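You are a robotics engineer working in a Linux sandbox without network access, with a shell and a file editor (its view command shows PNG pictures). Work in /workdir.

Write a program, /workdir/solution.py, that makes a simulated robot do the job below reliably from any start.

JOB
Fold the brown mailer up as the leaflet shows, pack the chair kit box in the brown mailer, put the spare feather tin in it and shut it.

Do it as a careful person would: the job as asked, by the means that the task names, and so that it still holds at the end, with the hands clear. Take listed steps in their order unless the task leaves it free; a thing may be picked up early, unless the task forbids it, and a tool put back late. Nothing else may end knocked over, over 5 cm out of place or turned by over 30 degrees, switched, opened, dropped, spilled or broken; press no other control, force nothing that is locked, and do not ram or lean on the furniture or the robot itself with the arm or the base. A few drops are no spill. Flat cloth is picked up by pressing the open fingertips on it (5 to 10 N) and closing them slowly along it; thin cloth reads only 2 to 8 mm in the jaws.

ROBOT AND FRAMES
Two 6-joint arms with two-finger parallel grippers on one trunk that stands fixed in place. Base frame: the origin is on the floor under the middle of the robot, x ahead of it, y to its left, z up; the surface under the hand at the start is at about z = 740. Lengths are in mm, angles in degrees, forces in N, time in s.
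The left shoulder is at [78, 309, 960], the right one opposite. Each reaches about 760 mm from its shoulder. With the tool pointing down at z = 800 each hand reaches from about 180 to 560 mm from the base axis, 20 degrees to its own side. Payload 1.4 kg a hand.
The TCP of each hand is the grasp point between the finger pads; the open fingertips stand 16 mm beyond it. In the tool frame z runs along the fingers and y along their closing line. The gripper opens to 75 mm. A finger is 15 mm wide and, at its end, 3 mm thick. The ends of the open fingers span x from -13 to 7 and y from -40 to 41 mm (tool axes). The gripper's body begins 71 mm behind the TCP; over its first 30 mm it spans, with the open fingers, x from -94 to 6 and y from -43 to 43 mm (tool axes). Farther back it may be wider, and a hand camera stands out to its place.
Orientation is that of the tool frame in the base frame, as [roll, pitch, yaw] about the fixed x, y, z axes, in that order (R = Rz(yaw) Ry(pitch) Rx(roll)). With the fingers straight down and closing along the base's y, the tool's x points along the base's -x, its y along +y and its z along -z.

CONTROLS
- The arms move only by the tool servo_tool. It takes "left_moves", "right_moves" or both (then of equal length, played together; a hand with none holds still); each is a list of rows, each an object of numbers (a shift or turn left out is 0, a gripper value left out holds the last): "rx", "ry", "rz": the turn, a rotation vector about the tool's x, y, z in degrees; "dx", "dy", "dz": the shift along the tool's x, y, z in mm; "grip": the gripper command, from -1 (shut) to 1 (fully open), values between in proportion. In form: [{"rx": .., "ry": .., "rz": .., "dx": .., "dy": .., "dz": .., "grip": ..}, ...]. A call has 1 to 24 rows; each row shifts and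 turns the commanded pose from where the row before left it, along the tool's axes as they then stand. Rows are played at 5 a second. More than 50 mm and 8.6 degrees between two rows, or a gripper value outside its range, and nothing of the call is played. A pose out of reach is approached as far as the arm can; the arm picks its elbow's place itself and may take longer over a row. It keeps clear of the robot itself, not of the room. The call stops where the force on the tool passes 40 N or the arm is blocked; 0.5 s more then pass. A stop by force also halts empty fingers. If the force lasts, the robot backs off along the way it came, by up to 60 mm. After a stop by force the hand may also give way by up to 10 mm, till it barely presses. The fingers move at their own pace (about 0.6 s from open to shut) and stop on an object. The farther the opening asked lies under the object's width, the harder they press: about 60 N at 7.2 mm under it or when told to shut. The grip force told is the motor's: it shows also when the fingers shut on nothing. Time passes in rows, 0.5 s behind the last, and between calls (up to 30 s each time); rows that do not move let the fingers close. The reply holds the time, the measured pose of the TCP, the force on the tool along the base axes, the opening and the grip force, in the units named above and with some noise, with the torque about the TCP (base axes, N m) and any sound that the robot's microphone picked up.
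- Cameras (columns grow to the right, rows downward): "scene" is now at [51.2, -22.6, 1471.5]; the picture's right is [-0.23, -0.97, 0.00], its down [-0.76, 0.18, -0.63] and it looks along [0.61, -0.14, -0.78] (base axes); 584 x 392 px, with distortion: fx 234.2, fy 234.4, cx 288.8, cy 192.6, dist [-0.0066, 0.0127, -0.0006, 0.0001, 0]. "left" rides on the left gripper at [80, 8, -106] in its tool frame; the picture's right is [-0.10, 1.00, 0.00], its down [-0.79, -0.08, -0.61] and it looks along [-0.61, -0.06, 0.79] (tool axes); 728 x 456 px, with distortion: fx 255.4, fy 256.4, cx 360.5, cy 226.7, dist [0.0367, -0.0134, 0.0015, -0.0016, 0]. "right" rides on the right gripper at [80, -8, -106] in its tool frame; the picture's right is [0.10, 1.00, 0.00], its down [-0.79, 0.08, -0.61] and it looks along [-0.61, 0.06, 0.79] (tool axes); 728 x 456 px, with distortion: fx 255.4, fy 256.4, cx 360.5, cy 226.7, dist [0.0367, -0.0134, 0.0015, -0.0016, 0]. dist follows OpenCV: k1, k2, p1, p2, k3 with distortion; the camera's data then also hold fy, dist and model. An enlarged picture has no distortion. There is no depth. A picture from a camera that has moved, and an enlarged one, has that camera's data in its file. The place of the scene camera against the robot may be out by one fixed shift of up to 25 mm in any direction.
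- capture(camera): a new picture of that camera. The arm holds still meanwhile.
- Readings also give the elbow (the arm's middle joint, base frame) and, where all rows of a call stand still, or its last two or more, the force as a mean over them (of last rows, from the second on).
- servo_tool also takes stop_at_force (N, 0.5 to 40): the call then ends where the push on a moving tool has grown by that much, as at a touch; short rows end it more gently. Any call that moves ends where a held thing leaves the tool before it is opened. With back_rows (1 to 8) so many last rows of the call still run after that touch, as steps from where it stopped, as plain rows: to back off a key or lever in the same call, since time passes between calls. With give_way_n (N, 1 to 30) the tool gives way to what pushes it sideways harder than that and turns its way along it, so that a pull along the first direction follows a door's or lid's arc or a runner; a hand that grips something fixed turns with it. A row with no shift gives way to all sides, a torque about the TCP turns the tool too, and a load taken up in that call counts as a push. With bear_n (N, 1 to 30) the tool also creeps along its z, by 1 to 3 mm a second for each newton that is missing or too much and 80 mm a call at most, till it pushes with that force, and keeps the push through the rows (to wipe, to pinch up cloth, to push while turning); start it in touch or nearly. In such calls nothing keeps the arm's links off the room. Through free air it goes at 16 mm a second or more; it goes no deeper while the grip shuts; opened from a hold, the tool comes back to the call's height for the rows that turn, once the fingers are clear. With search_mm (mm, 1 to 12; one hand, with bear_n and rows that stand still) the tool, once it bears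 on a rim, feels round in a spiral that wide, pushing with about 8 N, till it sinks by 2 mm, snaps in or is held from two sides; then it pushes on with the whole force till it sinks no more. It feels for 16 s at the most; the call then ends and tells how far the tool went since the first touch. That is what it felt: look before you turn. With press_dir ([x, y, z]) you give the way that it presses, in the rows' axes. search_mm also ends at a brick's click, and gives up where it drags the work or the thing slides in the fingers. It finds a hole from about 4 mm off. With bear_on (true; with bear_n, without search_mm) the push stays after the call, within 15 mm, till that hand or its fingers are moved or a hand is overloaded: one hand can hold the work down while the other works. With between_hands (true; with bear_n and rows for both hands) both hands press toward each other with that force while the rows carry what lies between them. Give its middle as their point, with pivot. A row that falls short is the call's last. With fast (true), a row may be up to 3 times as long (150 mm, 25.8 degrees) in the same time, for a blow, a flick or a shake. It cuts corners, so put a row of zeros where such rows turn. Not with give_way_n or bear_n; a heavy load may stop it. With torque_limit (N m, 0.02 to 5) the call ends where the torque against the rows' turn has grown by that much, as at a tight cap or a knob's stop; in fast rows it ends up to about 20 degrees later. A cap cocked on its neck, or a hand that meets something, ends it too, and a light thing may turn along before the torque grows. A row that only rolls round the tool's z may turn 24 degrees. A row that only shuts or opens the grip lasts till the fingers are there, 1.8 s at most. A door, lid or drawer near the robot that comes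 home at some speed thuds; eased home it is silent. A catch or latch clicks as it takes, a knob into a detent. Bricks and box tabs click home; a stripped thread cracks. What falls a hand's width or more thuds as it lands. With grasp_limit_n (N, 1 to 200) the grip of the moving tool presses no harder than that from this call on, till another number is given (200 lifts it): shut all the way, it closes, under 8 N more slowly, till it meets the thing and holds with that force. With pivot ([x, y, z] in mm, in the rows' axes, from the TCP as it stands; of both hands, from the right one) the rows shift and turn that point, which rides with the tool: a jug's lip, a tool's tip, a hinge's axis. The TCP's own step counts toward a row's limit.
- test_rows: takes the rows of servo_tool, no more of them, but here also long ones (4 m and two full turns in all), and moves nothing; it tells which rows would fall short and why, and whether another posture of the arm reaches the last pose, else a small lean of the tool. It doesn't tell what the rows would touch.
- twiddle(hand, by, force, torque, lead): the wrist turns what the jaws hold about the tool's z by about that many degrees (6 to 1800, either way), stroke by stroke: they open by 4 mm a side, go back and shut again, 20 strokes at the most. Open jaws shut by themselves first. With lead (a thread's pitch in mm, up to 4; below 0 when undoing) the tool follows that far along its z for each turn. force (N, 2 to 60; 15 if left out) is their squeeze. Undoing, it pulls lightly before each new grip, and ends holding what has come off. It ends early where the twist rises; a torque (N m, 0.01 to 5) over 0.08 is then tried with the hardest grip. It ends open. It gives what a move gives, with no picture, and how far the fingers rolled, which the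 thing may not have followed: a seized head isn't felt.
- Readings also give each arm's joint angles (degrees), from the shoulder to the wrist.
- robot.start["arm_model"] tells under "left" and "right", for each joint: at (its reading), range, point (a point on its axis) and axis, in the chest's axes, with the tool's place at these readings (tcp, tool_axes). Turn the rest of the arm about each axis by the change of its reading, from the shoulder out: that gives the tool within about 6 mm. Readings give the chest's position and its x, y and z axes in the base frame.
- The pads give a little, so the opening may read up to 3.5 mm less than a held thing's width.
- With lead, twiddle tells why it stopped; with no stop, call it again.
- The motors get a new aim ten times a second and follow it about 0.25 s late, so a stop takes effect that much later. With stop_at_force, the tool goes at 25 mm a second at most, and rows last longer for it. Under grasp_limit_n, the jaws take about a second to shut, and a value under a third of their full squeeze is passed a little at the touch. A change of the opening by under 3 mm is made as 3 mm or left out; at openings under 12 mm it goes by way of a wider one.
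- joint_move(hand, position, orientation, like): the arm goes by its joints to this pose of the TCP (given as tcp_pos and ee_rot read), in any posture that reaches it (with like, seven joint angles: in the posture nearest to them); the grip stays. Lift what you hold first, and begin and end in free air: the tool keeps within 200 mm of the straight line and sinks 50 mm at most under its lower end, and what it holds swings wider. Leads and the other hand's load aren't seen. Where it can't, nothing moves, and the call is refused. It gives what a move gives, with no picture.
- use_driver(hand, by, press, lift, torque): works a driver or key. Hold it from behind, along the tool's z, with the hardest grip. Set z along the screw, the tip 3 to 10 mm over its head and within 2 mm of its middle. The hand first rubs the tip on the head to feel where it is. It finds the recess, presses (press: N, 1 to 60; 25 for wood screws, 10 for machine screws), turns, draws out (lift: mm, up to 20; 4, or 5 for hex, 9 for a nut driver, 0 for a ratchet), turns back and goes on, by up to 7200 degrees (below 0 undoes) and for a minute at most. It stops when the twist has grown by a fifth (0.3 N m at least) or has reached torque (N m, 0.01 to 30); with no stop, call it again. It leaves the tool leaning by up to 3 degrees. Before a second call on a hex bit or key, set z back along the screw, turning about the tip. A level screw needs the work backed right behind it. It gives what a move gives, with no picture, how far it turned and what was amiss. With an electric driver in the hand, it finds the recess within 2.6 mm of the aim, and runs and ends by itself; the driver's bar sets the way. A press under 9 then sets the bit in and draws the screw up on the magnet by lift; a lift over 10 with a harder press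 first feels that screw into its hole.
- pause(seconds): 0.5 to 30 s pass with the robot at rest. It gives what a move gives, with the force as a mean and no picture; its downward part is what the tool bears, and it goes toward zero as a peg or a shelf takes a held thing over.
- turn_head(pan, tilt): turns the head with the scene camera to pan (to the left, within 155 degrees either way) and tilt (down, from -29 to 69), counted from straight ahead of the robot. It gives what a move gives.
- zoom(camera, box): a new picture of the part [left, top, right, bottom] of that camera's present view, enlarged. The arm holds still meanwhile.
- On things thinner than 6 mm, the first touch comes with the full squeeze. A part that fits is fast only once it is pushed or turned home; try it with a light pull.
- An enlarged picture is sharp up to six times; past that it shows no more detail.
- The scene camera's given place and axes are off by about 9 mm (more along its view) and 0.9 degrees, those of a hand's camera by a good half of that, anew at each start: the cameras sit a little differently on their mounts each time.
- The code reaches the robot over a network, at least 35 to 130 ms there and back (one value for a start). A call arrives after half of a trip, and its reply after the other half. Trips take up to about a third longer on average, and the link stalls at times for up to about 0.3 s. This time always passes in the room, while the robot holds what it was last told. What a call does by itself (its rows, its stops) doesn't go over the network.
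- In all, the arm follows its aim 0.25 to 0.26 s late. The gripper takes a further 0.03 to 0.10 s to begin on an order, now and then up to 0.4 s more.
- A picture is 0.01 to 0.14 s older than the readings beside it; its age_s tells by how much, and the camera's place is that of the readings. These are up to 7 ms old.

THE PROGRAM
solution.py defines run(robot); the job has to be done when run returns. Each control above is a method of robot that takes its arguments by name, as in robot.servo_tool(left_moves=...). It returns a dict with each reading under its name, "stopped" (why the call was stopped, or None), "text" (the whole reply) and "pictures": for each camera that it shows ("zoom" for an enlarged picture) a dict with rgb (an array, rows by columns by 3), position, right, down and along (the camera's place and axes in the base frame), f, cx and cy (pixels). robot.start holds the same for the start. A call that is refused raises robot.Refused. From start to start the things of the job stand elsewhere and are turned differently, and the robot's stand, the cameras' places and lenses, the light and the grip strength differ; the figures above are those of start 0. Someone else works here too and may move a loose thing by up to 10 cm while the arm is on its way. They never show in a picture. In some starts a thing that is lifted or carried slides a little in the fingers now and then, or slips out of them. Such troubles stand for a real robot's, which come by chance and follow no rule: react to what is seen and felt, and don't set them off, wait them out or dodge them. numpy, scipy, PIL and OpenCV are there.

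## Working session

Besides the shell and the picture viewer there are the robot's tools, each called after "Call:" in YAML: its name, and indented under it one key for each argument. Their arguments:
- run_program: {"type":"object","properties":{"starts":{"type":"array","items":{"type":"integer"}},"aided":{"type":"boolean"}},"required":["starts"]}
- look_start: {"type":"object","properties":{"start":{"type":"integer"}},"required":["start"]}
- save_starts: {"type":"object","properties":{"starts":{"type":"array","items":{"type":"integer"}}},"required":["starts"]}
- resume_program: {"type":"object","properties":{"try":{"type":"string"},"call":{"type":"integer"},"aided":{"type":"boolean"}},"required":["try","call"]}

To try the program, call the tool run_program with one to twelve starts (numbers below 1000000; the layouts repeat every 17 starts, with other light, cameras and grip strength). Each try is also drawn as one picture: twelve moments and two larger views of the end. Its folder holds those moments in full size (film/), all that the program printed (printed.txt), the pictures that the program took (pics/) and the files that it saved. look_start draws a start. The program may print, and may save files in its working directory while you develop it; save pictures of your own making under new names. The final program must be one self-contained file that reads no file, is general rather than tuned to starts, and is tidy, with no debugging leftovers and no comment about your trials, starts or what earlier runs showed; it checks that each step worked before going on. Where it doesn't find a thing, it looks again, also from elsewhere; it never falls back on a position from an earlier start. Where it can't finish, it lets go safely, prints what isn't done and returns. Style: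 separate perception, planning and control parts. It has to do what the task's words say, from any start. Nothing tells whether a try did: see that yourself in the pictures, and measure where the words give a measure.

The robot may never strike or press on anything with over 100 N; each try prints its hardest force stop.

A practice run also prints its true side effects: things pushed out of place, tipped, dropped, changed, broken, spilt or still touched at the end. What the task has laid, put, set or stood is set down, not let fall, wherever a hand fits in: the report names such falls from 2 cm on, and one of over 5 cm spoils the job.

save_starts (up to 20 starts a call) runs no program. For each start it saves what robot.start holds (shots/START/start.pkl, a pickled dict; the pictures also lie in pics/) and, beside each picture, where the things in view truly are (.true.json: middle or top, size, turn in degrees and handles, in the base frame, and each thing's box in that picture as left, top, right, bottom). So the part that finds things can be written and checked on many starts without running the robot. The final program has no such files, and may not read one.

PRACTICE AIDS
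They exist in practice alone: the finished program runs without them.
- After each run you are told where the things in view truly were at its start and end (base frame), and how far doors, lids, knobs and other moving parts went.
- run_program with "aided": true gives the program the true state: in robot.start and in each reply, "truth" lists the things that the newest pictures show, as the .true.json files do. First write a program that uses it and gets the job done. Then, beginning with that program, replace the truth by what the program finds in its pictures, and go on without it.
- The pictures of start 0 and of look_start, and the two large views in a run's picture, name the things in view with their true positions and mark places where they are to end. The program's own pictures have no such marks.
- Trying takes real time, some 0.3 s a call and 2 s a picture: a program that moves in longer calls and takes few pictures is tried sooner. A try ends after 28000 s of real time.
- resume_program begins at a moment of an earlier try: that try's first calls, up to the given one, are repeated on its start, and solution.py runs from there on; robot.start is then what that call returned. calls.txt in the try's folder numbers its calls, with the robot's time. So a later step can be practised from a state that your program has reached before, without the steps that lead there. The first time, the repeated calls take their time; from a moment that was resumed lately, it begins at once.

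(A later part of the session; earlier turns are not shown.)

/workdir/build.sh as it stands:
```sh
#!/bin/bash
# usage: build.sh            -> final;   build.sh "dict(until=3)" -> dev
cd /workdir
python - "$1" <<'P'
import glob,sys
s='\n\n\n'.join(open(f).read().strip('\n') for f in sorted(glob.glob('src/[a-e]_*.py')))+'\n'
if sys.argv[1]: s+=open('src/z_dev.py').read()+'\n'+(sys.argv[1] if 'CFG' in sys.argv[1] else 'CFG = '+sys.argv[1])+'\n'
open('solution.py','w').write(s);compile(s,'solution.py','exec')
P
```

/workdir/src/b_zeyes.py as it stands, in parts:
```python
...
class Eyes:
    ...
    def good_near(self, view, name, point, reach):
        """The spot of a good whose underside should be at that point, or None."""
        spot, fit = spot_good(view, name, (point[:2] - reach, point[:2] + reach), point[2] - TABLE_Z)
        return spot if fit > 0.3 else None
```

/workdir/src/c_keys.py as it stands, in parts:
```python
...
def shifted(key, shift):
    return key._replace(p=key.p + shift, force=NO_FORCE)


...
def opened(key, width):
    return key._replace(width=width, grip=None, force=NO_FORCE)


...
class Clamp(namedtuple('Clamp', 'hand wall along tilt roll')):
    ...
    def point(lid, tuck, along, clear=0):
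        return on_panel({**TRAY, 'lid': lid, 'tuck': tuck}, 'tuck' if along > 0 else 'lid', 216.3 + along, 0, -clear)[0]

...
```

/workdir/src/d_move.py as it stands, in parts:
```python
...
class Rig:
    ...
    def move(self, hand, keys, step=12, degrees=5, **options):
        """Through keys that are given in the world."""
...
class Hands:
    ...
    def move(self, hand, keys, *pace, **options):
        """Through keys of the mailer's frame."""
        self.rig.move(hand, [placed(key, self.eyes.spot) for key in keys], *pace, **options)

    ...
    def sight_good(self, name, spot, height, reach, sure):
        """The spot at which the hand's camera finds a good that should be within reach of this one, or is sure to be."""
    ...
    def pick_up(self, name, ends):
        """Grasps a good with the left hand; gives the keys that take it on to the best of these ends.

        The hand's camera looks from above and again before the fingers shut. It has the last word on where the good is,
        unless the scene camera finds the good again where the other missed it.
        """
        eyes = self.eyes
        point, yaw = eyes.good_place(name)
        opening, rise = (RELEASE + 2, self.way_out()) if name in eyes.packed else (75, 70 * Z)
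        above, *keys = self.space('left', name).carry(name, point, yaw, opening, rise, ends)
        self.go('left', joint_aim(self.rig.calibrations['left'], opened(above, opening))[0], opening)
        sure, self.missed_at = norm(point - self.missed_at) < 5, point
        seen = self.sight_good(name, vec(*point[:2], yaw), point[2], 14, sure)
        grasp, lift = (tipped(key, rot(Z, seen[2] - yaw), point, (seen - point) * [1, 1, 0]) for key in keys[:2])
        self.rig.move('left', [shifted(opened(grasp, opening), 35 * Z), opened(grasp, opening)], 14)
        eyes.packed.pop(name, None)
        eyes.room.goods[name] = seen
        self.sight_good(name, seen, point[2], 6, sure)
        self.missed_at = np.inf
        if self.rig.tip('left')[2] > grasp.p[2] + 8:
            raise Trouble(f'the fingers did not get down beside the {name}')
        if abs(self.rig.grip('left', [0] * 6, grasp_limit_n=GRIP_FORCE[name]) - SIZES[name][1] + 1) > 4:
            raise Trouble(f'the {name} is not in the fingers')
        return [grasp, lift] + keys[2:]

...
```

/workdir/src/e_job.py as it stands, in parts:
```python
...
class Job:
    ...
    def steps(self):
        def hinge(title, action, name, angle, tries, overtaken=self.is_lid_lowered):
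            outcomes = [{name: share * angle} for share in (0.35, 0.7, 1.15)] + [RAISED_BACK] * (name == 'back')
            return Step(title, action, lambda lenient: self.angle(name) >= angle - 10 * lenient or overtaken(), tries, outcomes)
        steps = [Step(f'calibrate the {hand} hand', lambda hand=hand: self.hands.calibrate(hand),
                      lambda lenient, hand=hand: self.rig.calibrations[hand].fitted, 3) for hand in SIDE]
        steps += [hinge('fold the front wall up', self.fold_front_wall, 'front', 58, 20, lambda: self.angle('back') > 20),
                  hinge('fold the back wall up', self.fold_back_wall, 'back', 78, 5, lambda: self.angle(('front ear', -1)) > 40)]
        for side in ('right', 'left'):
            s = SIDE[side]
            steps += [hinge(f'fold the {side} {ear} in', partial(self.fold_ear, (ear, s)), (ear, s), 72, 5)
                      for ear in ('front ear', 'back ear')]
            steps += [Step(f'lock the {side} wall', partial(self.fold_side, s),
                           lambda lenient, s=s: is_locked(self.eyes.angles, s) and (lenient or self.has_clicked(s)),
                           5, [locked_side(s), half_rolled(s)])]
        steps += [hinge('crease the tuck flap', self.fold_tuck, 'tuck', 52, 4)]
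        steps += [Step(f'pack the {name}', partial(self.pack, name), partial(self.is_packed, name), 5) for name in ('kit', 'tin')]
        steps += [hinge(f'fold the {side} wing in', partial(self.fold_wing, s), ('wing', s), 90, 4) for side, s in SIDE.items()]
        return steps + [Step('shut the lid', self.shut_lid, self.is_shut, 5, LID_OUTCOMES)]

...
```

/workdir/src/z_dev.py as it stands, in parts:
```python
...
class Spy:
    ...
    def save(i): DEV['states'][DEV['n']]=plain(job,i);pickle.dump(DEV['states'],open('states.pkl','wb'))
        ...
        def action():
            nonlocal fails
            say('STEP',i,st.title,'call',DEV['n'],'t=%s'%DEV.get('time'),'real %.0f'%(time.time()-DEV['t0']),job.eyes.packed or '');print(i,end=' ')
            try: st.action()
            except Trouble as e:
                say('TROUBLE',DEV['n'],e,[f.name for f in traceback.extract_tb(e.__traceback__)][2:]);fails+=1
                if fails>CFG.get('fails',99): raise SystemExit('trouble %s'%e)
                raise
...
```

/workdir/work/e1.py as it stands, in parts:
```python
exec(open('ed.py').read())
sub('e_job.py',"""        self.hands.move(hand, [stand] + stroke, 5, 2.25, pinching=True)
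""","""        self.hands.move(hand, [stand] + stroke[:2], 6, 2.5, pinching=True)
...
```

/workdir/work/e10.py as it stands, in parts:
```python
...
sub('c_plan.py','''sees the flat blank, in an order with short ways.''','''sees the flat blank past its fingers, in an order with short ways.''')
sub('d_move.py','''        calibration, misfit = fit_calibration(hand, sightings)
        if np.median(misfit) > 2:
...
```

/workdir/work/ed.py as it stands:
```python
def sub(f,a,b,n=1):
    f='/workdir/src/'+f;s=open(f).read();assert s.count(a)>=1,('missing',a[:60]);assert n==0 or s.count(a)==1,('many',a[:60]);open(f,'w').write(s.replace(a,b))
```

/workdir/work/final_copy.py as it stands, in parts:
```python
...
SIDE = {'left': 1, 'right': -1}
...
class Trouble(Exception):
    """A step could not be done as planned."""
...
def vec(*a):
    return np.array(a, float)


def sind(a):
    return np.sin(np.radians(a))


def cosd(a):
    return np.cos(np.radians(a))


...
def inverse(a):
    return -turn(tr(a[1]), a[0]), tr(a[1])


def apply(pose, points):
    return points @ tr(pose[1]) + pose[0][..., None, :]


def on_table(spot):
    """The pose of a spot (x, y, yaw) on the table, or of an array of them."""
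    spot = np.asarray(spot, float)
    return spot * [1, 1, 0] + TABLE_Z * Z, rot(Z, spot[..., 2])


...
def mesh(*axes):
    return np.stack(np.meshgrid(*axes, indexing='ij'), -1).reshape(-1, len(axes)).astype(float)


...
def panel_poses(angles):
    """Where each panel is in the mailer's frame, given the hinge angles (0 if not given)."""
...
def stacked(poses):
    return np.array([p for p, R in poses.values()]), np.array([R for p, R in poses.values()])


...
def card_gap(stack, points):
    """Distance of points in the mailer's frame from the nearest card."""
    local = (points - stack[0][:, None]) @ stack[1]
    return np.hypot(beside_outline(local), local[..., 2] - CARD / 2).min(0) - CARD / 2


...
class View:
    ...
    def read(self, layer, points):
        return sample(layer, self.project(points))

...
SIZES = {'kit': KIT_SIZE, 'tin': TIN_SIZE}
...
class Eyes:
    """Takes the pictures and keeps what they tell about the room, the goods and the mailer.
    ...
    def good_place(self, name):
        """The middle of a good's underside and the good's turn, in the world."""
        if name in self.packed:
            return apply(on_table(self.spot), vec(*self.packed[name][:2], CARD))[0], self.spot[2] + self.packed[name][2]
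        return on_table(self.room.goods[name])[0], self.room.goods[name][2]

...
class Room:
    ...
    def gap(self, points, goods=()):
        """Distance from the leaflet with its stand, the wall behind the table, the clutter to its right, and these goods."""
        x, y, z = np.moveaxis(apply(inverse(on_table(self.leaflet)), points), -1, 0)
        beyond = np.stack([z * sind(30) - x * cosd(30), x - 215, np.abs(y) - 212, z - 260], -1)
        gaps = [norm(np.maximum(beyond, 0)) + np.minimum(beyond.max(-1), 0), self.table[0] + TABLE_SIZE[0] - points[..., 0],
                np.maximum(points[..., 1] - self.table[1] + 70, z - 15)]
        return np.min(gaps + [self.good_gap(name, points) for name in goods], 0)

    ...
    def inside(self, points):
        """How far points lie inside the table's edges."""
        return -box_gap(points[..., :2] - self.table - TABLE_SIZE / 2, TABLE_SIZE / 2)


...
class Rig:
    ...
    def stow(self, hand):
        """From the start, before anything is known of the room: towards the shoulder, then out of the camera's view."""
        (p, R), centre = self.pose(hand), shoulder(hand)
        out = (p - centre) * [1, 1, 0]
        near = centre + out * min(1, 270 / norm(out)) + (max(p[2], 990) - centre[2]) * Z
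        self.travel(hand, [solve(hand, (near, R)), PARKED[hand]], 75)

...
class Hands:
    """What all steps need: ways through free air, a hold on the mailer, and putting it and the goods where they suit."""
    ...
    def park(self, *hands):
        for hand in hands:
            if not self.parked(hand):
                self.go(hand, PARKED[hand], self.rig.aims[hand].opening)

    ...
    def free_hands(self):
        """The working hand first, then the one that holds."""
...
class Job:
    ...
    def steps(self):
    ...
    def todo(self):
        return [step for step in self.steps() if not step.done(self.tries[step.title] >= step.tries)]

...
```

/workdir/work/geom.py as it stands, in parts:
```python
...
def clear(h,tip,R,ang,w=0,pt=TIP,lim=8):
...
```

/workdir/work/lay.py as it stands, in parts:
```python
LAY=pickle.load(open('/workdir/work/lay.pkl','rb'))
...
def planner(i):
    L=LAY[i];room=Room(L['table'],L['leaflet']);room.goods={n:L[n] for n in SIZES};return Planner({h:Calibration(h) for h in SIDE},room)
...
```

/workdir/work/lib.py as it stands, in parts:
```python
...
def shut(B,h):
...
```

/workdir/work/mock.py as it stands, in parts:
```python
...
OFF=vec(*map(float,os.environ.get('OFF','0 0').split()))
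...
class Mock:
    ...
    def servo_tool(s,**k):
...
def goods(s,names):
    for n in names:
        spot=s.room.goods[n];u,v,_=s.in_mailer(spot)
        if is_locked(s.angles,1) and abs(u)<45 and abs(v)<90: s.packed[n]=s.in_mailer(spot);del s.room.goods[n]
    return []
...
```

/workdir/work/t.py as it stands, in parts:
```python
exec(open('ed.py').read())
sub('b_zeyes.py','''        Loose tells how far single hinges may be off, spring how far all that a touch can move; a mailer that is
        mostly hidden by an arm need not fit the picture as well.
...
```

View /workdir/work/m2.png

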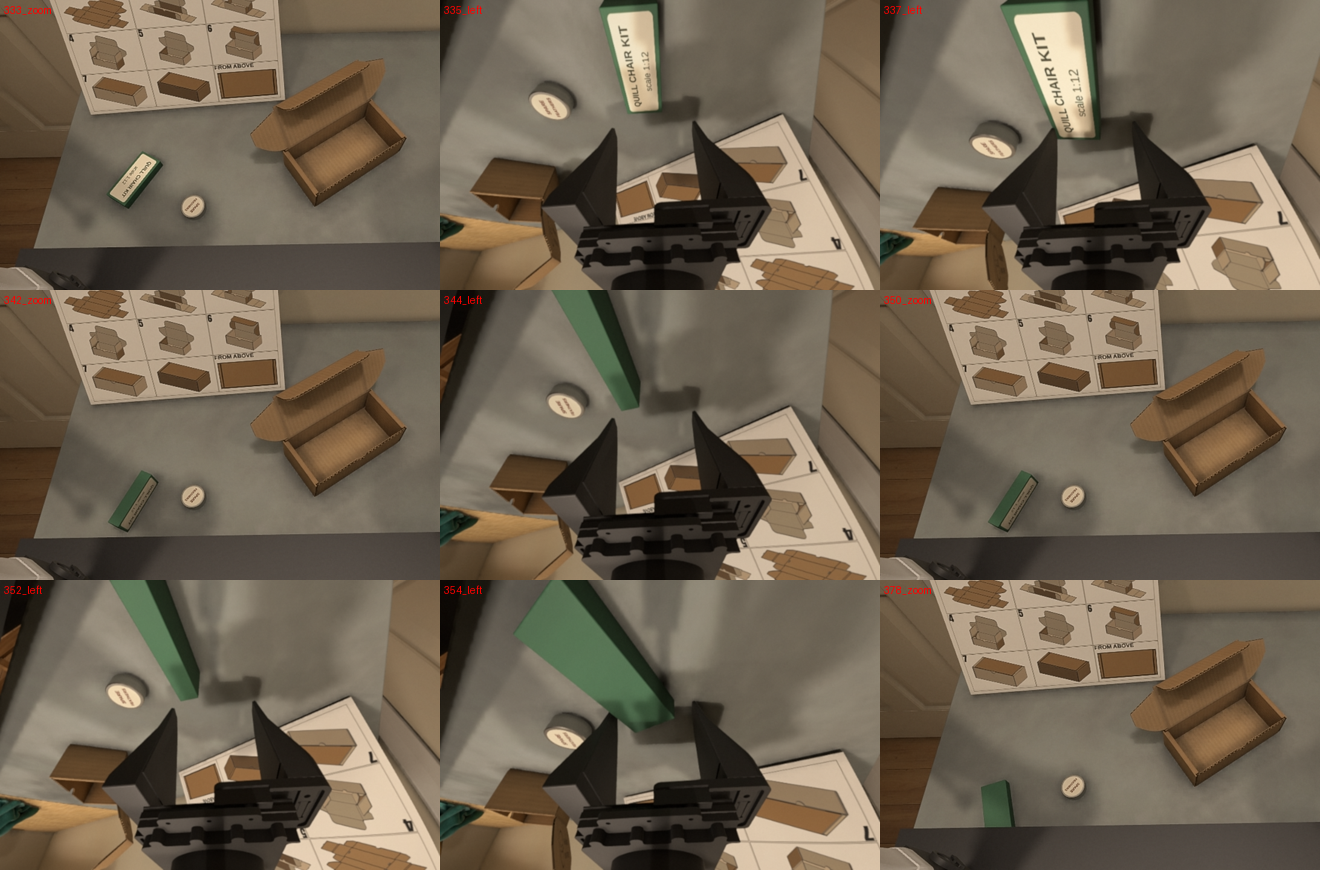

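```bash
cd /workdir; python - <<'P'
from PIL import Image
o=Image.new('RGB',(1200,420))
for i,f in enumerate(('335_left','337_left')):
    o.paste(Image.open(f'runs/139_start208/pics/{f}.png').convert('RGB').crop((220,0,520,230)).resize((600,420),Image.LANCZOS),(600*i,0))
o.save('work/m2.png')
P
cat runs/139_start208/pics/337_left.json | head -c 700; echo; cat runs/139_start208/pics/335_left.json | head -c 400; echo; grep -n "capture" runs/139_start208/calls.txt | tail -8 | tr '\n' ';'; sed -n '288,300p' runs/139_start208/calls.txt | tr '\n' ';'; grep -n "^def tool" -A6 src/*.py; grep -n "^def edge_samples" -A14 src/*.py
```

```text
{"position": [226.0, 379.8, 861.7], "right": [0.676, 0.7356, -0.044], "down": [0.5084, -0.4222, 0.7505], "along": [0.5335, -0.5297, -0.6594], "f": 255.4, "cx": 360.5, "cy": 226.7, "fy": 256.4, "dist": [0.0367, -0.0134, 0.0015, -0.0016, 0], "model": "radial", "age_s": 0.107}
{"position": [240.3, 384.0, 915.3], "right": [0.6521, 0.758, -0.0164], "down": [0.5093, -0.4219, 0.75], "along": [0.5617, -0.4975, -0.6612], "f": 255.4, "cx": 360.5, "cy": 226.7, "fy": 256.4, "dist": [0.0367, -0.0134, 0.0015, -0.0016, 0], "model": "radial", "age_s": 0.117}
290:290 671.4 s capture;292:292 673.1 s capture;299:299 686.2 s capture;306:306 698.9 s capture;308:308 700.7 s capture;316:316 720.0 s capture;323:323 732.8 s capture;325:325 734.6 s capture;288 667.2 s zoom;289 671.3 s servo_tool;290 671.4 s capture;291 673.0 s servo_tool;292 673.1 s capture;293 675.9 s servo_tool;294 676.0 s zoom;295 680.5 s servo_tool;296 680.5 s zoom;297 682.1 s zoom;298 686.1 s servo_tool;299 686.2 s capture;300 688.8 s servo_tool;src/a_model.py:127:def tool(azimuth, tilt, roll=0):
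src/a_model.py-128-    """Fingers pointing down and leaning by tilt towards the azimuth; at roll 0 the camera trails."""
src/a_model.py-129-    return rot(Z, azimuth) @ rot(Y, 180 - tilt) @ rot(Z, roll)
src/a_model.py-130-
src/a_model.py-131-
src/a_model.py-132-# ---------------------------------------------------------------- arms
src/a_model.py-133-
src/a_model.py:412:def edge_samples(outline, step, shortest=0):
src/a_model.py-413-    """Points along an outline, and the outward normals there."""
src/a_model.py-414-    outline = np.array(outline, float)
src/a_model.py-415-    ahead = np.roll(outline, -1, 0)
src/a_model.py-416-    sense = np.sign(np.sum(outline[:, 0] * ahead[:, 1] - outline[:, 1] * ahead[:, 0]))
src/a_model.py-417-    points, normals = [], []
src/a_model.py-418-    for a, b in zip(outline, ahead):
src/a_model.py-419-        length = norm(b - a)
src/a_model.py-420-        if length > shortest:
src/a_model.py-421-            n = max(1, int(length / step))
src/a_model.py-422-            points += [[*(a + (b - a) * (k + 0.5) / n), 0] for k in range(n)]
src/a_model.py-423-            normals += [vec(b[1] - a[1], a[0] - b[0], 0) * sense / length] * n
src/a_model.py-424-    return np.array(points), np.array(normals)
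src/a_model.py-425-
src/a_model.py-426-
```

View /workdir/work/m2.png

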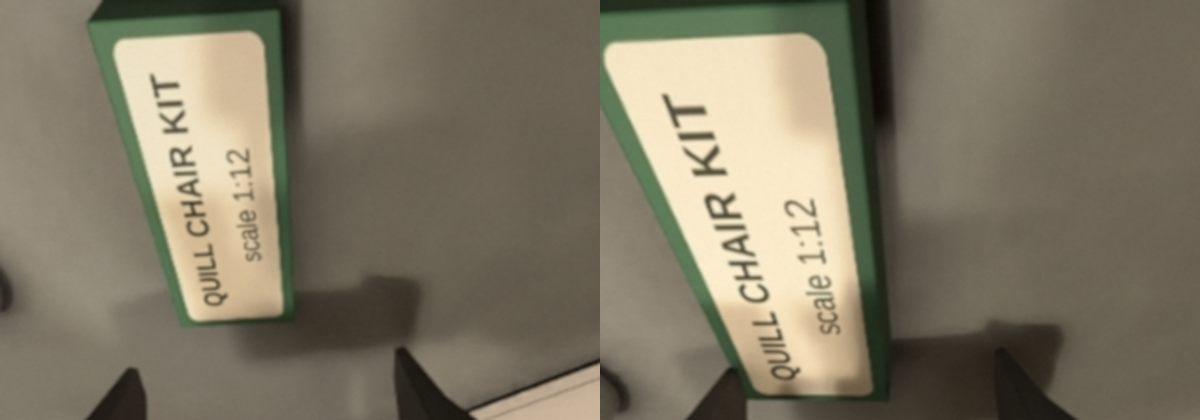

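```bash
cd /workdir; cat > solution.py <<'P'
import numpy as np
from scipy.spatial.transform import Rotation
def kit(r):
    return [(t['centre'], t.get('yaw')) for t in r.get('truth', []) if 'kit' in t['name']]
def run(robot):
    r = robot.start
    print({k: r[k] for k in r if k.startswith('left_') and 'elbow' not in k})
    R = Rotation.from_euler('xyz', r['left_ee_rot'], degrees=True).as_matrix()
    d = (-60 * R[:, 2] + [0, 0, 15]) @ R / 5
    print(kit(robot.zoom(camera='left', box=[200, 0, 560, 230])))
    for i in range(5):
        r = robot.servo_tool(left_moves=[dict(dx=d[0], dy=d[1], dz=d[2], grip=1)])
        print(r['time_s'], r['left_width'], r['left_tcp_pos'], r['left_force'], kit(robot.zoom(camera='left', box=[200, 0, 560, 230])))
P
```

```text
(no output)
```

Call:
resume_program:
  try: "139_start208"
  call: 292
  aided: true

```text
start 208: the program ran to its end; ended at 678 s after 11 calls; force stops 0; side effects: none; picture: runs/140_start208/film.png
truly, at the start (base frame, mm): brown mailer middle [349.0, -184.0, 741.0], turned -112.0 degrees; chair kit box middle [295.0, 55.0, 751.0], turned 150.0 degrees; brown mailer inside top [353.0, -185.0, 743.0], turned -112.0 degrees; spare feather tin middle [256.0, 201.0, 749.0], turned 142.0 degrees; brown mailer left front ear middle [318.0, -39.0, 741.0], turned to -0.0 degrees (shut 90.0, open 0.0); brown mailer left wall top middle [413.0, -24.0, 741.0], turned to -0.0 degrees (shut 90.0, open 0.0); brown mailer left inner wall middle [426.0, 8.0, 741.0], turned to -0.0 degrees (shut 90.0, open 0.0); brown mailer left outer wall middle [400.0, -57.0, 741.0], turned to -0.0 degrees (shut 90.0, open 0.0); brown mailer right outer wall middle [299.0, -310.0, 741.0], turned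 to -0.0 degrees (shut 90.0, open 0.0); brown mailer front wall middle [272.0, -153.0, 741.0], turned to 0.0 degrees (shut 90.0, open 0.0); brown mailer back wall middle [428.0, -215.0, 741.0], turned to -0.0 degrees (shut 90.0, open 0.0); brown mailer right front ear middle [227.0, -267.0, 741.0], turned to -0.0 degrees (shut 90.0, open 0.0); brown mailer right back ear middle [381.0, -328.0, 741.0], turned to 0.0 degrees (shut 90.0, open 0.0); brown mailer right wall top middle [286.0, -343.0, 741.0], turned to -0.0 degrees (shut 90.0, open 0.0); brown mailer right inner wall middle [273.0, -376.0, 741.0], turned to -0.0 degrees (shut 90.0, open 0.0); brown mailer lid middle [504.0, -245.0, 741.0], turned to -0.0 degrees (shut 90.0, open 0.0)
truly, at the end (base frame, mm): brown mailer middle [356.0, -85.0, 741.0], turned -57.0 degrees; chair kit box middle [248.0, 307.0, 763.0], turned 156.0 degrees; brown mailer inside top [359.0, -83.0, 743.0], turned -57.0 degrees; spare feather tin middle [256.0, 201.0, 749.0], turned 142.0 degrees; brown mailer left lid wing middle [356.0, 53.0, 851.0], turned to 0.2 degrees (shut 90.0, open 0.0); mailer leaflet middle [579.0, 245.0, 873.0], turned -86.0 degrees; brown mailer left wall top middle [302.0, -1.0, 806.0], turned to 93.7 degrees (shut 90.0, open 0.0); brown mailer left outer wall middle [300.0, 2.0, 774.0], turned to 89.6 degrees (shut 90.0, open 0.0); brown mailer lid middle [419.0, -45.0, 851.0], turned to -26.1 degrees (shut 90.0, open 0.0); brown mailer tuck flap middle [420.0, -44.0, 915.0], turned to 73.5 degrees (shut 90.0, open 0.0); brown mailer back wall middle [400.0, -57.0, 774.0], turned to 89.1 degrees (shut 90.0, open 0.0); brown mailer right front ear middle [386.0, -185.0, 773.0], turned to 89.4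 degrees (shut 90.0, open 0.0); brown mailer right wall top middle [410.0, -169.0, 806.0], turned to 91.4 degrees (shut 90.0, open 0.0); brown mailer front wall middle [312.0, -113.0, 774.0], turned to 89.4 degrees (shut 90.0, open 0.0)
truly, parts that move: brown mailer left front ear turns from 90 (shut) to 0 (open) degrees: -0 at the start, -2.3 to 151.9 on the way, 89.4 at the end; brown mailer left wall top turns from 90 (shut) to 0 (open) degrees: -0 at the start, -0 to 99 on the way, 93.7 at the end; brown mailer left inner wall turns from 90 (shut) to 0 (open) degrees: -0 at the start, -0 to 109.9 on the way, 85.6 at the end; brown mailer left outer wall turns from 90 (shut) to 0 (open) degrees: -0 at the start, -0.1 to 90.4 on the way, 89.6 at the end; brown mailer right outer wall turns from 90 (shut) to 0 (open) degrees: -0 at the start, -0 to 90.4 on the way, 89.6 at the end; brown mailer front wall turns from 90 (shut) to 0 (open) degrees: 0 at the start, 0 to 136.3 on the way, 89.4 at the end; brown mailer back wall turns from 90 (shut) to 0 (open) degrees: -0 at the start, -0.1 to 160.3 on the way, 89.1 at the end; brown mailer right front ear turns from 90 (shut) to 0 (open) degrees: -0 at the start, -2.3 to 149.8 on the way, 89.4 at the end
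{'left_tcp_pos': [295.9, 311.1, 773.2], 'left_ee_rot': [-176.6, 10.6, 143.6], 'left_force': [-5.1, -0.8, 20.3], 'left_ft_torque': [-0.65, 0.09, -0.12], 'left_width': 75.0, 'left_gripper_force': 0.0, 'left_joint angles': [-2.6, 14.7, 0.0, 140.5, 18.7, 80.7, -38.8]}
[([252.0, 312.0, 765.0], 149.0)]
674.1 75.0 [296.4, 313.0, 769.0] [-0.1, 0.2, -1.4] [([248.0, 307.0, 763.0], 156.0)]
675.0 75.0 [291.8, 315.4, 784.1] [0.4, -1.0, -2.1] [([248.0, 307.0, 763.0], 156.0)]
676.0 75.0 [292.3, 317.3, 798.3] [0.3, -0.7, -1.1] [([248.0, 308.0, 763.0], 156.0)]
676.9 75.0 [288.9, 318.3, 813.5] [-0.1, 0.1, -4.3] [([248.0, 307.0, 763.0], 156.0)]
677.8 75.0 [287.3, 321.6, 827.7] [-0.4, -0.6, -4.2] [([248.0, 307.0, 763.0], 156.0)]
```

```bash
cd /workdir; python - <<'P'
from PIL import Image, ImageDraw
L=[('168',361),('168',363),('168',371),('168',386),('168',388),('168',395),('206',359),('206',361),('206',368),('207',308),('207',310),('207',317)]
W,H=330,250
o=Image.new('RGB',(W*6,H*2))
for i,(s,n) in enumerate(L):
    im=Image.open(f'runs/139_start{s}/pics/{n}_left.png').convert('RGB').crop((150,0,570,320)).resize((W,H));ImageDraw.Draw(im).text((4,4),f'{s} {n}',fill=(255,0,0));o.paste(im,(W*(i%6),H*(i//6)))
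o.resize((1584,400)).save('work/m2.png')
P
```

```text
(no output)
```

View /workdir/work/m2.png

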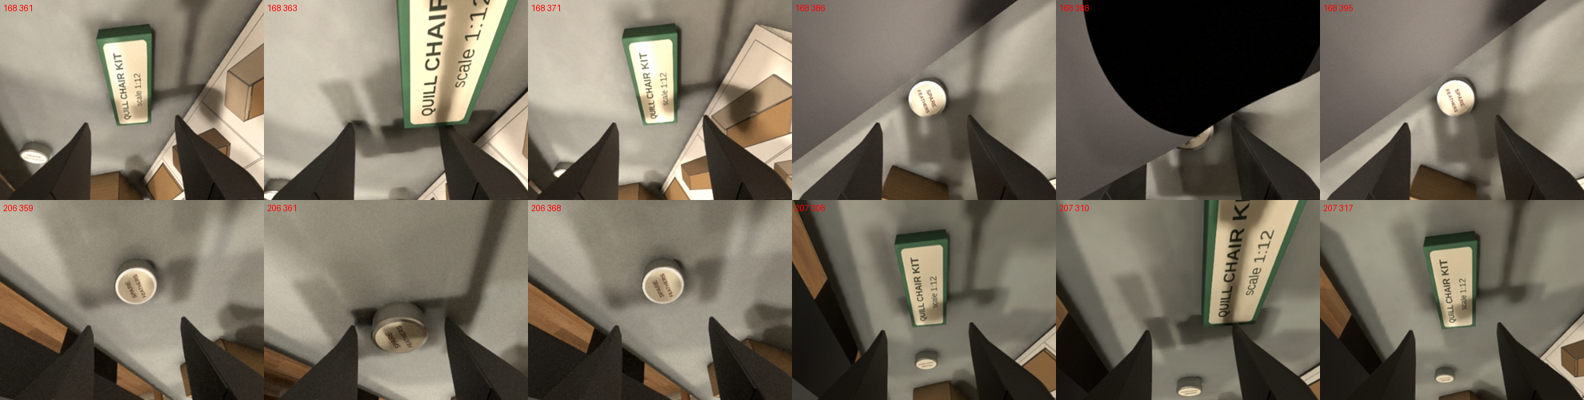

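```bash
cd /workdir/work; python - <<'P'
exec(open('ed.py').read())
sub('d_move.py','''        self.rig.move('left', [shifted(opened(grasp, opening), 35 * Z), opened(grasp, opening)], 14)
        eyes.packed.pop(name, None)
        eyes.room.goods[name] = seen
        self.sight_good(name, seen, point[2], 6, sure)
        self.missed_at = np.inf
''','''        eyes.packed.pop(name, None)
        eyes.room.goods[name] = seen
        for heights in ((38, 24), (0,)):
            self.rig.move('left', [shifted(opened(grasp, opening), height * Z) for height in heights], 14)
            self.sight_good(name, seen, point[2], 6, sure)
        self.missed_at = np.inf
''')
sub('d_move.py','''        The hand's camera looks from above and again before the fingers shut. It has the last word on where the good is,
        unless the scene camera finds the good again where the other missed it.
''','''        A finger that lands on a good may tip it over. So the hand's camera looks from above, again before the fingertips
        pass the good's top, and before they shut. It has the last word, unless the scene camera finds the good again
        where the other missed it.
''')
sub('b_zeyes.py','''        """The spot of a good whose underside should be at that point, or None."""''','''        """The spot of a good whose underside should be at that point, or None. The kit box's ends have to fit, too."""''')
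sub('b_zeyes.py',"return spot if fit > 0.3 else None","return spot if fit > (0.6 if name == 'kit' else 0.3) else None")
sub('e_job.py',"partial(self.is_packed, name), 5)","partial(self.is_packed, name), 8)")
P
cat sweep.sh; wc -l mock*.py; grep -n "OFF\|def \|class " mock.py | head -60
```

```text
#!/bin/bash
cd /workdir/work; export OMP_NUM_THREADS=1 OPENBLAS_NUM_THREADS=1
timeout 560 python mock.py $1 > m_a.txt 2>&1 &
timeout 560 python mock.py $2 > m_b.txt 2>&1; wait; cat m_a.txt m_b.txt | sed -E 's/T C\[ 372 -135 2\]/W/g; s/ 10 11 T C\[355 -90 31\] 12 13 T C\[352 -68 17\] 14 T 15/ ../; s/ 0 1 2 2 2 2 3//; s/ 5 T C\[ 361 -131 -3\] 6 7/ 567/' | sed -E "s/array//g; s/\{.card.: .([3-9]).*/c\1/" | cut -c1-260
79 mock.py
6:OFF=vec(*map(float,os.environ.get('OFF','0 0').split()))
7:class Ref(Exception): pass
8:class Mock:
10:    def __init__(s,start):
12:    def reply(s):
16:    def joint_move(s,**k): raise Ref()
17:    def pause(s,seconds): s.t+=seconds;return s.reply()
18:    def servo_tool(s,**k):
34:def grip(s,hand,openings,**k):
41:def look(s,loose=None,guesses=({},),reach=12,**k):
46:def goods(s,names):
54:def calibrate(s,h):
56:    s.park(h);v=Calibration.USUAL+0;v[4,:2]=OFF;s.rig.calibrations[h]=Calibration(h,v)
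59:    def _wrap(f,n):
60:        def g(s,*a):
64:def go(i,tweak=None):
70:    o=vec(*OFF,0);e.spot=e.spot+o;e.room.table=e.room.table+OFF;e.room.leaflet=e.room.leaflet+o;e.room.goods={n:g+o for n,g in e.room.goods.items()}
72:    def attempt(st):
```

```bash
cd /workdir/work; cat mock.py; sed -n 222,268p ../src/d_move.py
```

```text
import pickle,sys,time,traceback
exec(open('/workdir/work/final_copy.py').read())
np.set_printoptions(precision=0,suppress=True,linewidth=180)
exec(open('/workdir/work/lay.py').read())
import os
OFF=vec(*map(float,os.environ.get('OFF','0 0').split()))
class Ref(Exception): pass
class Mock:
    Refused=Ref
    def __init__(s,start):
        s.start=start;s.pose={h:(vec(*start[h+'_tcp_pos']),Rotation.from_euler('xyz',start[h+'_ee_rot'],degrees=True).as_matrix()) for h in SIDE};s.w={h:75 for h in SIDE};s.t=0;s.n=0
    def reply(s):
        r=dict(text='',stopped=None);s.n+=1
        for h in SIDE: r[h+'_tcp_pos']=s.pose[h][0];r[h+'_ee_rot']=Rotation.from_matrix(s.pose[h][1]).as_euler('xyz',degrees=True);r[h+'_width']=s.w[h]
        return r
    def joint_move(s,**k): raise Ref()
    def pause(s,seconds): s.t+=seconds;return s.reply()
    def servo_tool(s,**k):
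        for h in SIDE:
            for r in k.get(h+'_moves',[]):
                d,rv=vec(r['dx'],r['dy'],r['dz']),vec(r['rx'],r['ry'],r['rz'])
                assert norm(d)<=50 and norm(rv)<=8.6,(norm(d),norm(rv))
                p,R=s.pose[h];s.pose[h]=p+R@d,R@from_rvec(rv);s.w[h]=(r['grip']+1)*37.5;s.t+=.2
                q=solve(h,s.pose[h]);m=joint_margin(q);g=trunk_gap(h,q,s.w[h])
                if any(f.name=='transfer' for f in traceback.extract_stack()) and h=='left':
                    e=JOB.eyes;pts,rad=arm_shape(h,JOB.rig.calibrations[h].posture(q),max(s.w[h],45),True);loc=apply(inverse(on_table(e.spot)),pts)
                    c=(card_gap(stacked(panel_poses(e.angles)),loc)-rad)[loc[:,2]>12].min()+9*(s.pose[h][0][2]<775)
                    if c<BAD.get('card',(6,))[0]: BAD['card']=(round(c),chain(inverse(on_table(e.spot)),s.pose[h])[0].round())
                if m<0 or g<-3:
                    fr=[f.name for f in traceback.extract_stack() if f.name not in('play','move','grip','move_hold','travel','go','go_to','servo_tool')][-1]
                    BAD[fr,h]=np.minimum(BAD.get((fr,h),[99,99]),[m,g])
        s.t+=.6;return s.reply()
_grip=Rig.grip
def grip(s,hand,openings,**k):
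    w=_grip(s,hand,openings,**k);who=traceback.extract_stack()[-2].name
    s.clicks+=who=='fold_side'
    if openings[-1]==0: return {'crack_front_wall':62,'take':3,'fold_tuck':3,'pick_up':44.5}.get(who,w)
    return w
Rig.grip=grip
REST={'front':None}
def look(s,loose=None,guesses=({},),reach=12,**k):
    s.angles={**s.angles,**guesses[0]};s.robot.t+=1
    who=traceback.extract_stack()[-2].name
    if who=='fold_back_wall': s.angles.update(back=93,front=60)
Eyes.look=look
def goods(s,names):
    for n in names:
        spot=s.room.goods[n];u,v,_=s.in_mailer(spot)
        if is_locked(s.angles,1) and abs(u)<45 and abs(v)<90: s.packed[n]=s.in_mailer(spot);del s.room.goods[n]
    return []
Eyes.look_at_goods=goods
Eyes.hand_view=lambda s,h:(None,None)
Eyes.good_near=lambda s,v,n,p,r: vec(*p[:2],s.good_place(n)[1])
def calibrate(s,h):
    for q in s.planner.viewpoints(h,s.eyes.mounts[h],s.eyes.spot,s.random)[:SIGHTINGS]: s.go(h,q,75)
    s.park(h);v=Calibration.USUAL+0;v[4,:2]=OFF;s.rig.calibrations[h]=Calibration(h,v)
Hands.calibrate=calibrate
for _n in ('take','carry','set_aside'):
    def _wrap(f,n):
        def g(s,*a):
            r=f(s,*a);OUT.append({'take':'T','carry':'C%s'%(np.array(a[0]).round() if n=='carry' else ''),'set_aside':'ASIDE-%s%s'%(a[0],[v[:2] for v in s.eyes.room.goods.values()] if n=='set_aside' else '')}[n]);return r
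        return g
    setattr(Hands,_n,_wrap(getattr(Hands,_n),_n))
def go(i,tweak=None):
    global BAD,OUT,JOB
    BAD={};OUT=[];L=LAY[i];r=Mock(pickle.load(open('/workdir/shots/%d/start.pkl'%i,'rb')));JOB=job=Job(r);t0=time.time()
    for h in SIDE: job.rig.stow(h)
    e=job.eyes;e.spot=np.array(L['spot'] if 'spot' in L else L['blank'],float);e.room=planner(i).room;job.hands=Hands(job.rig,e)
    if tweak: tweak(job)
    o=vec(*OFF,0);e.spot=e.spot+o;e.room.table=e.room.table+OFF;e.room.leaflet=e.room.leaflet+o;e.room.goods={n:g+o for n,g in e.room.goods.items()}
    titles=[s.title for s in job.steps()]
    def attempt(st):
        OUT.append(str(titles.index(st.title)));job.tries[st.title]+=1;st.action()
    job.attempt=attempt
    try: job.work()
    except Trouble as t: OUT.append('TROUBLE %s %s'%(t,[f.name for f in traceback.extract_tb(t.__traceback__)][3:]))
    print(i,re.sub(r'\.(?=[ \]])','',re.sub(' +',' ',' '.join(OUT))),'| todo',len(job.todo()),'t=%.0f n=%d cpu %.0f'%(r.t,r.n,time.time()-t0),BAD or '',flush=True)
if __name__=='__main__':
    for i in map(int,sys.argv[1:]): go(i)
            return
        self.stand_clear()
        above, astride = clamp_entry(clamp, self.eyes.angles)
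        self.approach(clamp.hand, above)
        self.hold = Hold(clamp, self.eyes.spot, dict(self.eyes.angles))
        self.move(clamp.hand, [above, astride, clamp.key], 14, grasp_limit_n=40)
        if not 1 < self.rig.grip(clamp.hand, [clamp.key.width + 13] * 4 + [0] * 4) < clamp.key.width + 5:
            raise Trouble('the fingers missed the wall')
        self.move_hold([pinned(clamp.key)], 5)
        if clamp.wall == 'front':
            self.eyes.angles['front'] = 90
        self.eyes.look()

    def carry(self, end):
        """Takes the held mailer to a spot, just off the table."""
        key, start = self.hold.clamp.key, self.hold.spot
        goal = start + end - self.eyes.spot
        way = [placed(shifted(key, 10 * Z), spot) for spot in np.linspace(start, goal, int(apart(start, goal) / 20) + 2)]
        self.rig.move(self.hold.clamp.hand, [placed(key, start)] + way + [placed(k, goal) for k in (key, pinned(key))], 20, 4)
        self.hold, self.eyes.spot = self.hold._replace(spot=goal), end
        self.eyes.look({name: reach for name, reach in springy(self.eyes.angles, 6).items() if name != 'front'})

    def prepare(self, stage, but=None):
        """Puts the mailer where the stage has room, the goods (but one) out of its way, and the holding hand in its place."""
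        planner, best, carried = self.planner, self.planner.best_spot(stage), 0
        for _ in range(9):
            spot, shape, held = self.eyes.spot, self.eyes.angles, self.hold and self.hold.clamp
            clamp, end = None, spot
            if not planner.will_do(stage, spot, best, carried):
                clamp, end = planner.carries([c for c in (held, stage.clamp) if c] + free_clamps(shape), shape, spot, best)[0]
            goods = planner.in_the_way(lambda names: planner.margin(stage, best if clamp else spot, set(names) - {but}))
            if clamp:
                goods += planner.in_the_way(lambda names: planner.leg_margin(clamp.hand, [clamp.key], shape, spot, end, names))
            if goods:
                self.set_aside(goods[0])
            elif clamp:
                self.take(clamp)
                self.park(OTHER[clamp.hand])
                self.carry(end)
                carried += end is best
            elif held == stage.clamp:
                return
            elif stage.clamp:
                self.take(stage.clamp)
            else:
                self.stand_clear()
        raise Trouble('the mailer could not be put in place')
```

```bash
cd /workdir; ./build.sh; cp solution.py work/final_copy.py; cd work; cat > moved.py <<'P'
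import copy
__name__='x'
exec(open('mock.py').read())
PICKS=[];PLAN={}
_sg=Hands.sight_good
def sg(s,name,spot,height,reach,sure):
    if reach==14: PICKS.append(name)
    if reach==6 and PLAN.get('name')==name:
        room,g=s.eyes.room,PLAN.pop('rng');PLAN.pop('name')
        for _ in range(200):
            a=g.uniform(0,360);new=spot+vec(*(g.uniform(45,100)*vec(cosd(a),sind(a))),g.uniform(-20,20)*(name=='kit'))
            pts=apply(on_table(new),mesh(*(np.linspace(-h,h,5) for h in SIZES[name][:2]/2*(1 if name=='kit' else .8)),[10]))
            card=card_gap(stacked(panel_poses(s.eyes.angles)),apply(inverse(on_table(s.eyes.spot)),pts)).min()
            if room.gap(pts,[o for o in room.goods if o!=name]).min()>8 and room.inside(pts).min()>5 and card>12 and new[0]>190: break
        room.goods[name]=new;OUT.append('MOVED %s %s'%(name,new));raise Trouble('moved')
    return _sg(s,name,spot,height,reach,sure)
Hands.sight_good=sg
Eyes.good_near=lambda s,v,n,p,r: vec(*p[:2],s.good_place(n)[1])
def work(job,until,snaps=None):
    titles=[s.title for s in job.steps()]
    while (todo:=job.todo()) and job.tries[todo[0].title]<todo[0].tries and titles.index(todo[0].title)<until:
        st=todo[0];before=copy.deepcopy(job) if snaps is not None else None;PICKS.clear();job.tries[st.title]+=1
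        try: st.action()
        except Trouble as t:
            if str(t)!='moved': OUT.append('T%d:%s'%(titles.index(st.title),t))
            job.hands.free_hands();job.hands.park(*SIDE)
        if snaps is not None: snaps+=[(before,n,titles.index(st.title)) for n in PICKS]
    return not job.todo() or titles.index(job.todo()[0].title)>=until
for i in map(int,sys.argv[2:]):
    BAD={};OUT=[];L=LAY[i];r=Mock(pickle.load(open('/workdir/shots/%d/start.pkl'%i,'rb')));r.start={k:v for k,v in r.start.items()};JOB=job=Job(r)
    for h in SIDE: job.rig.stow(h)
    e=job.eyes;e.spot=np.array(L['spot'] if 'spot' in L else L['blank'],float);e.room=planner(i).room;job.hands=Hands(job.rig,e)
    o=vec(*OFF,0);e.spot=e.spot+o;e.room.table=e.room.table+OFF;e.room.leaflet=e.room.leaflet+o;e.room.goods={n:g+o for n,g in e.room.goods.items()}
    snaps=[];work(job,13,snaps);n=bad=0
    for j,(snap,name,index) in enumerate(snaps):
        for k in range(int(sys.argv[1])*(1 if index<11 else 3)):
            JOB=job=copy.deepcopy(snap);OUT=[];BAD={};PLAN.update(name=name,rng=np.random.default_rng([i,j,k]))
            try: ok=work(job,max(index+1,13*(index>8)))
            except Trouble as t: ok=False;OUT.append('FATAL %s'%t)
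            n+=1;bad+=not ok
            if not ok: print('  FAIL',i,index,re.sub(r'\.(?=[ \]])','',re.sub(' +',' ',' '.join(dict.fromkeys(OUT))))[:230],'leaflet',job.eyes.room.leaflet,job.eyes.room.goods,flush=True)
    print(i,[(n_,x) for _,n_,x in snaps],'bad %d of %d'%(bad,n),flush=True)
P
export OMP_NUM_THREADS=1 OPENBLAS_NUM_THREADS=1; nproc
timeout 560 python moved.py 2 0 1 2 3 4 5 6 7 8 > m_a.txt 2>&1 &
timeout 560 python moved.py 2 9 10 11 12 13 14 15 16 > m_b.txt 2>&1; wait; cat m_a.txt m_b.txt | sed 's/array//g' | cut -c1-300
```

```text
1
0 [('tin', 3), ('kit', 11), ('tin', 12)] bad 0 of 14
1 [('tin', 4), ('kit', 11), ('tin', 12)] bad 0 of 14
2 [('kit', 9), ('kit', 11), ('tin', 12)] bad 0 of 14
  FAIL 3 11 T C[364 -88 29] MOVED kit [203 269 89] T11:no way was found to carry the kit leaflet [474. 284.  -2.] {'kit': ([203., 269.,  89.]), 'tin': ([278., 143.,   0.])}
3 [('kit', 11), ('tin', 12)] bad 1 of 12
9 [('kit', 2), ('tin', 2), ('kit', 11), ('tin', 12)] bad 0 of 16
10 [('tin', 3), ('kit', 7), ('kit', 11), ('tin', 12)] bad 0 of 16
  FAIL 11 11 T C[364 -88 29] MOVED kit [382 139 183] T11:there is no free place for the kit leaflet [442. 158.   1.] {'kit': ([382., 139., 183.]), 'tin': ([298., 300.,  90.])}
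11 [('tin', 3), ('kit', 11), ('tin', 12)] bad 1 of 14
```

```bash
cd /workdir; ./build.sh; awk 'length>130' solution.py | head; cp solution.py work/final_v141.py
```

```text
(no output)
```

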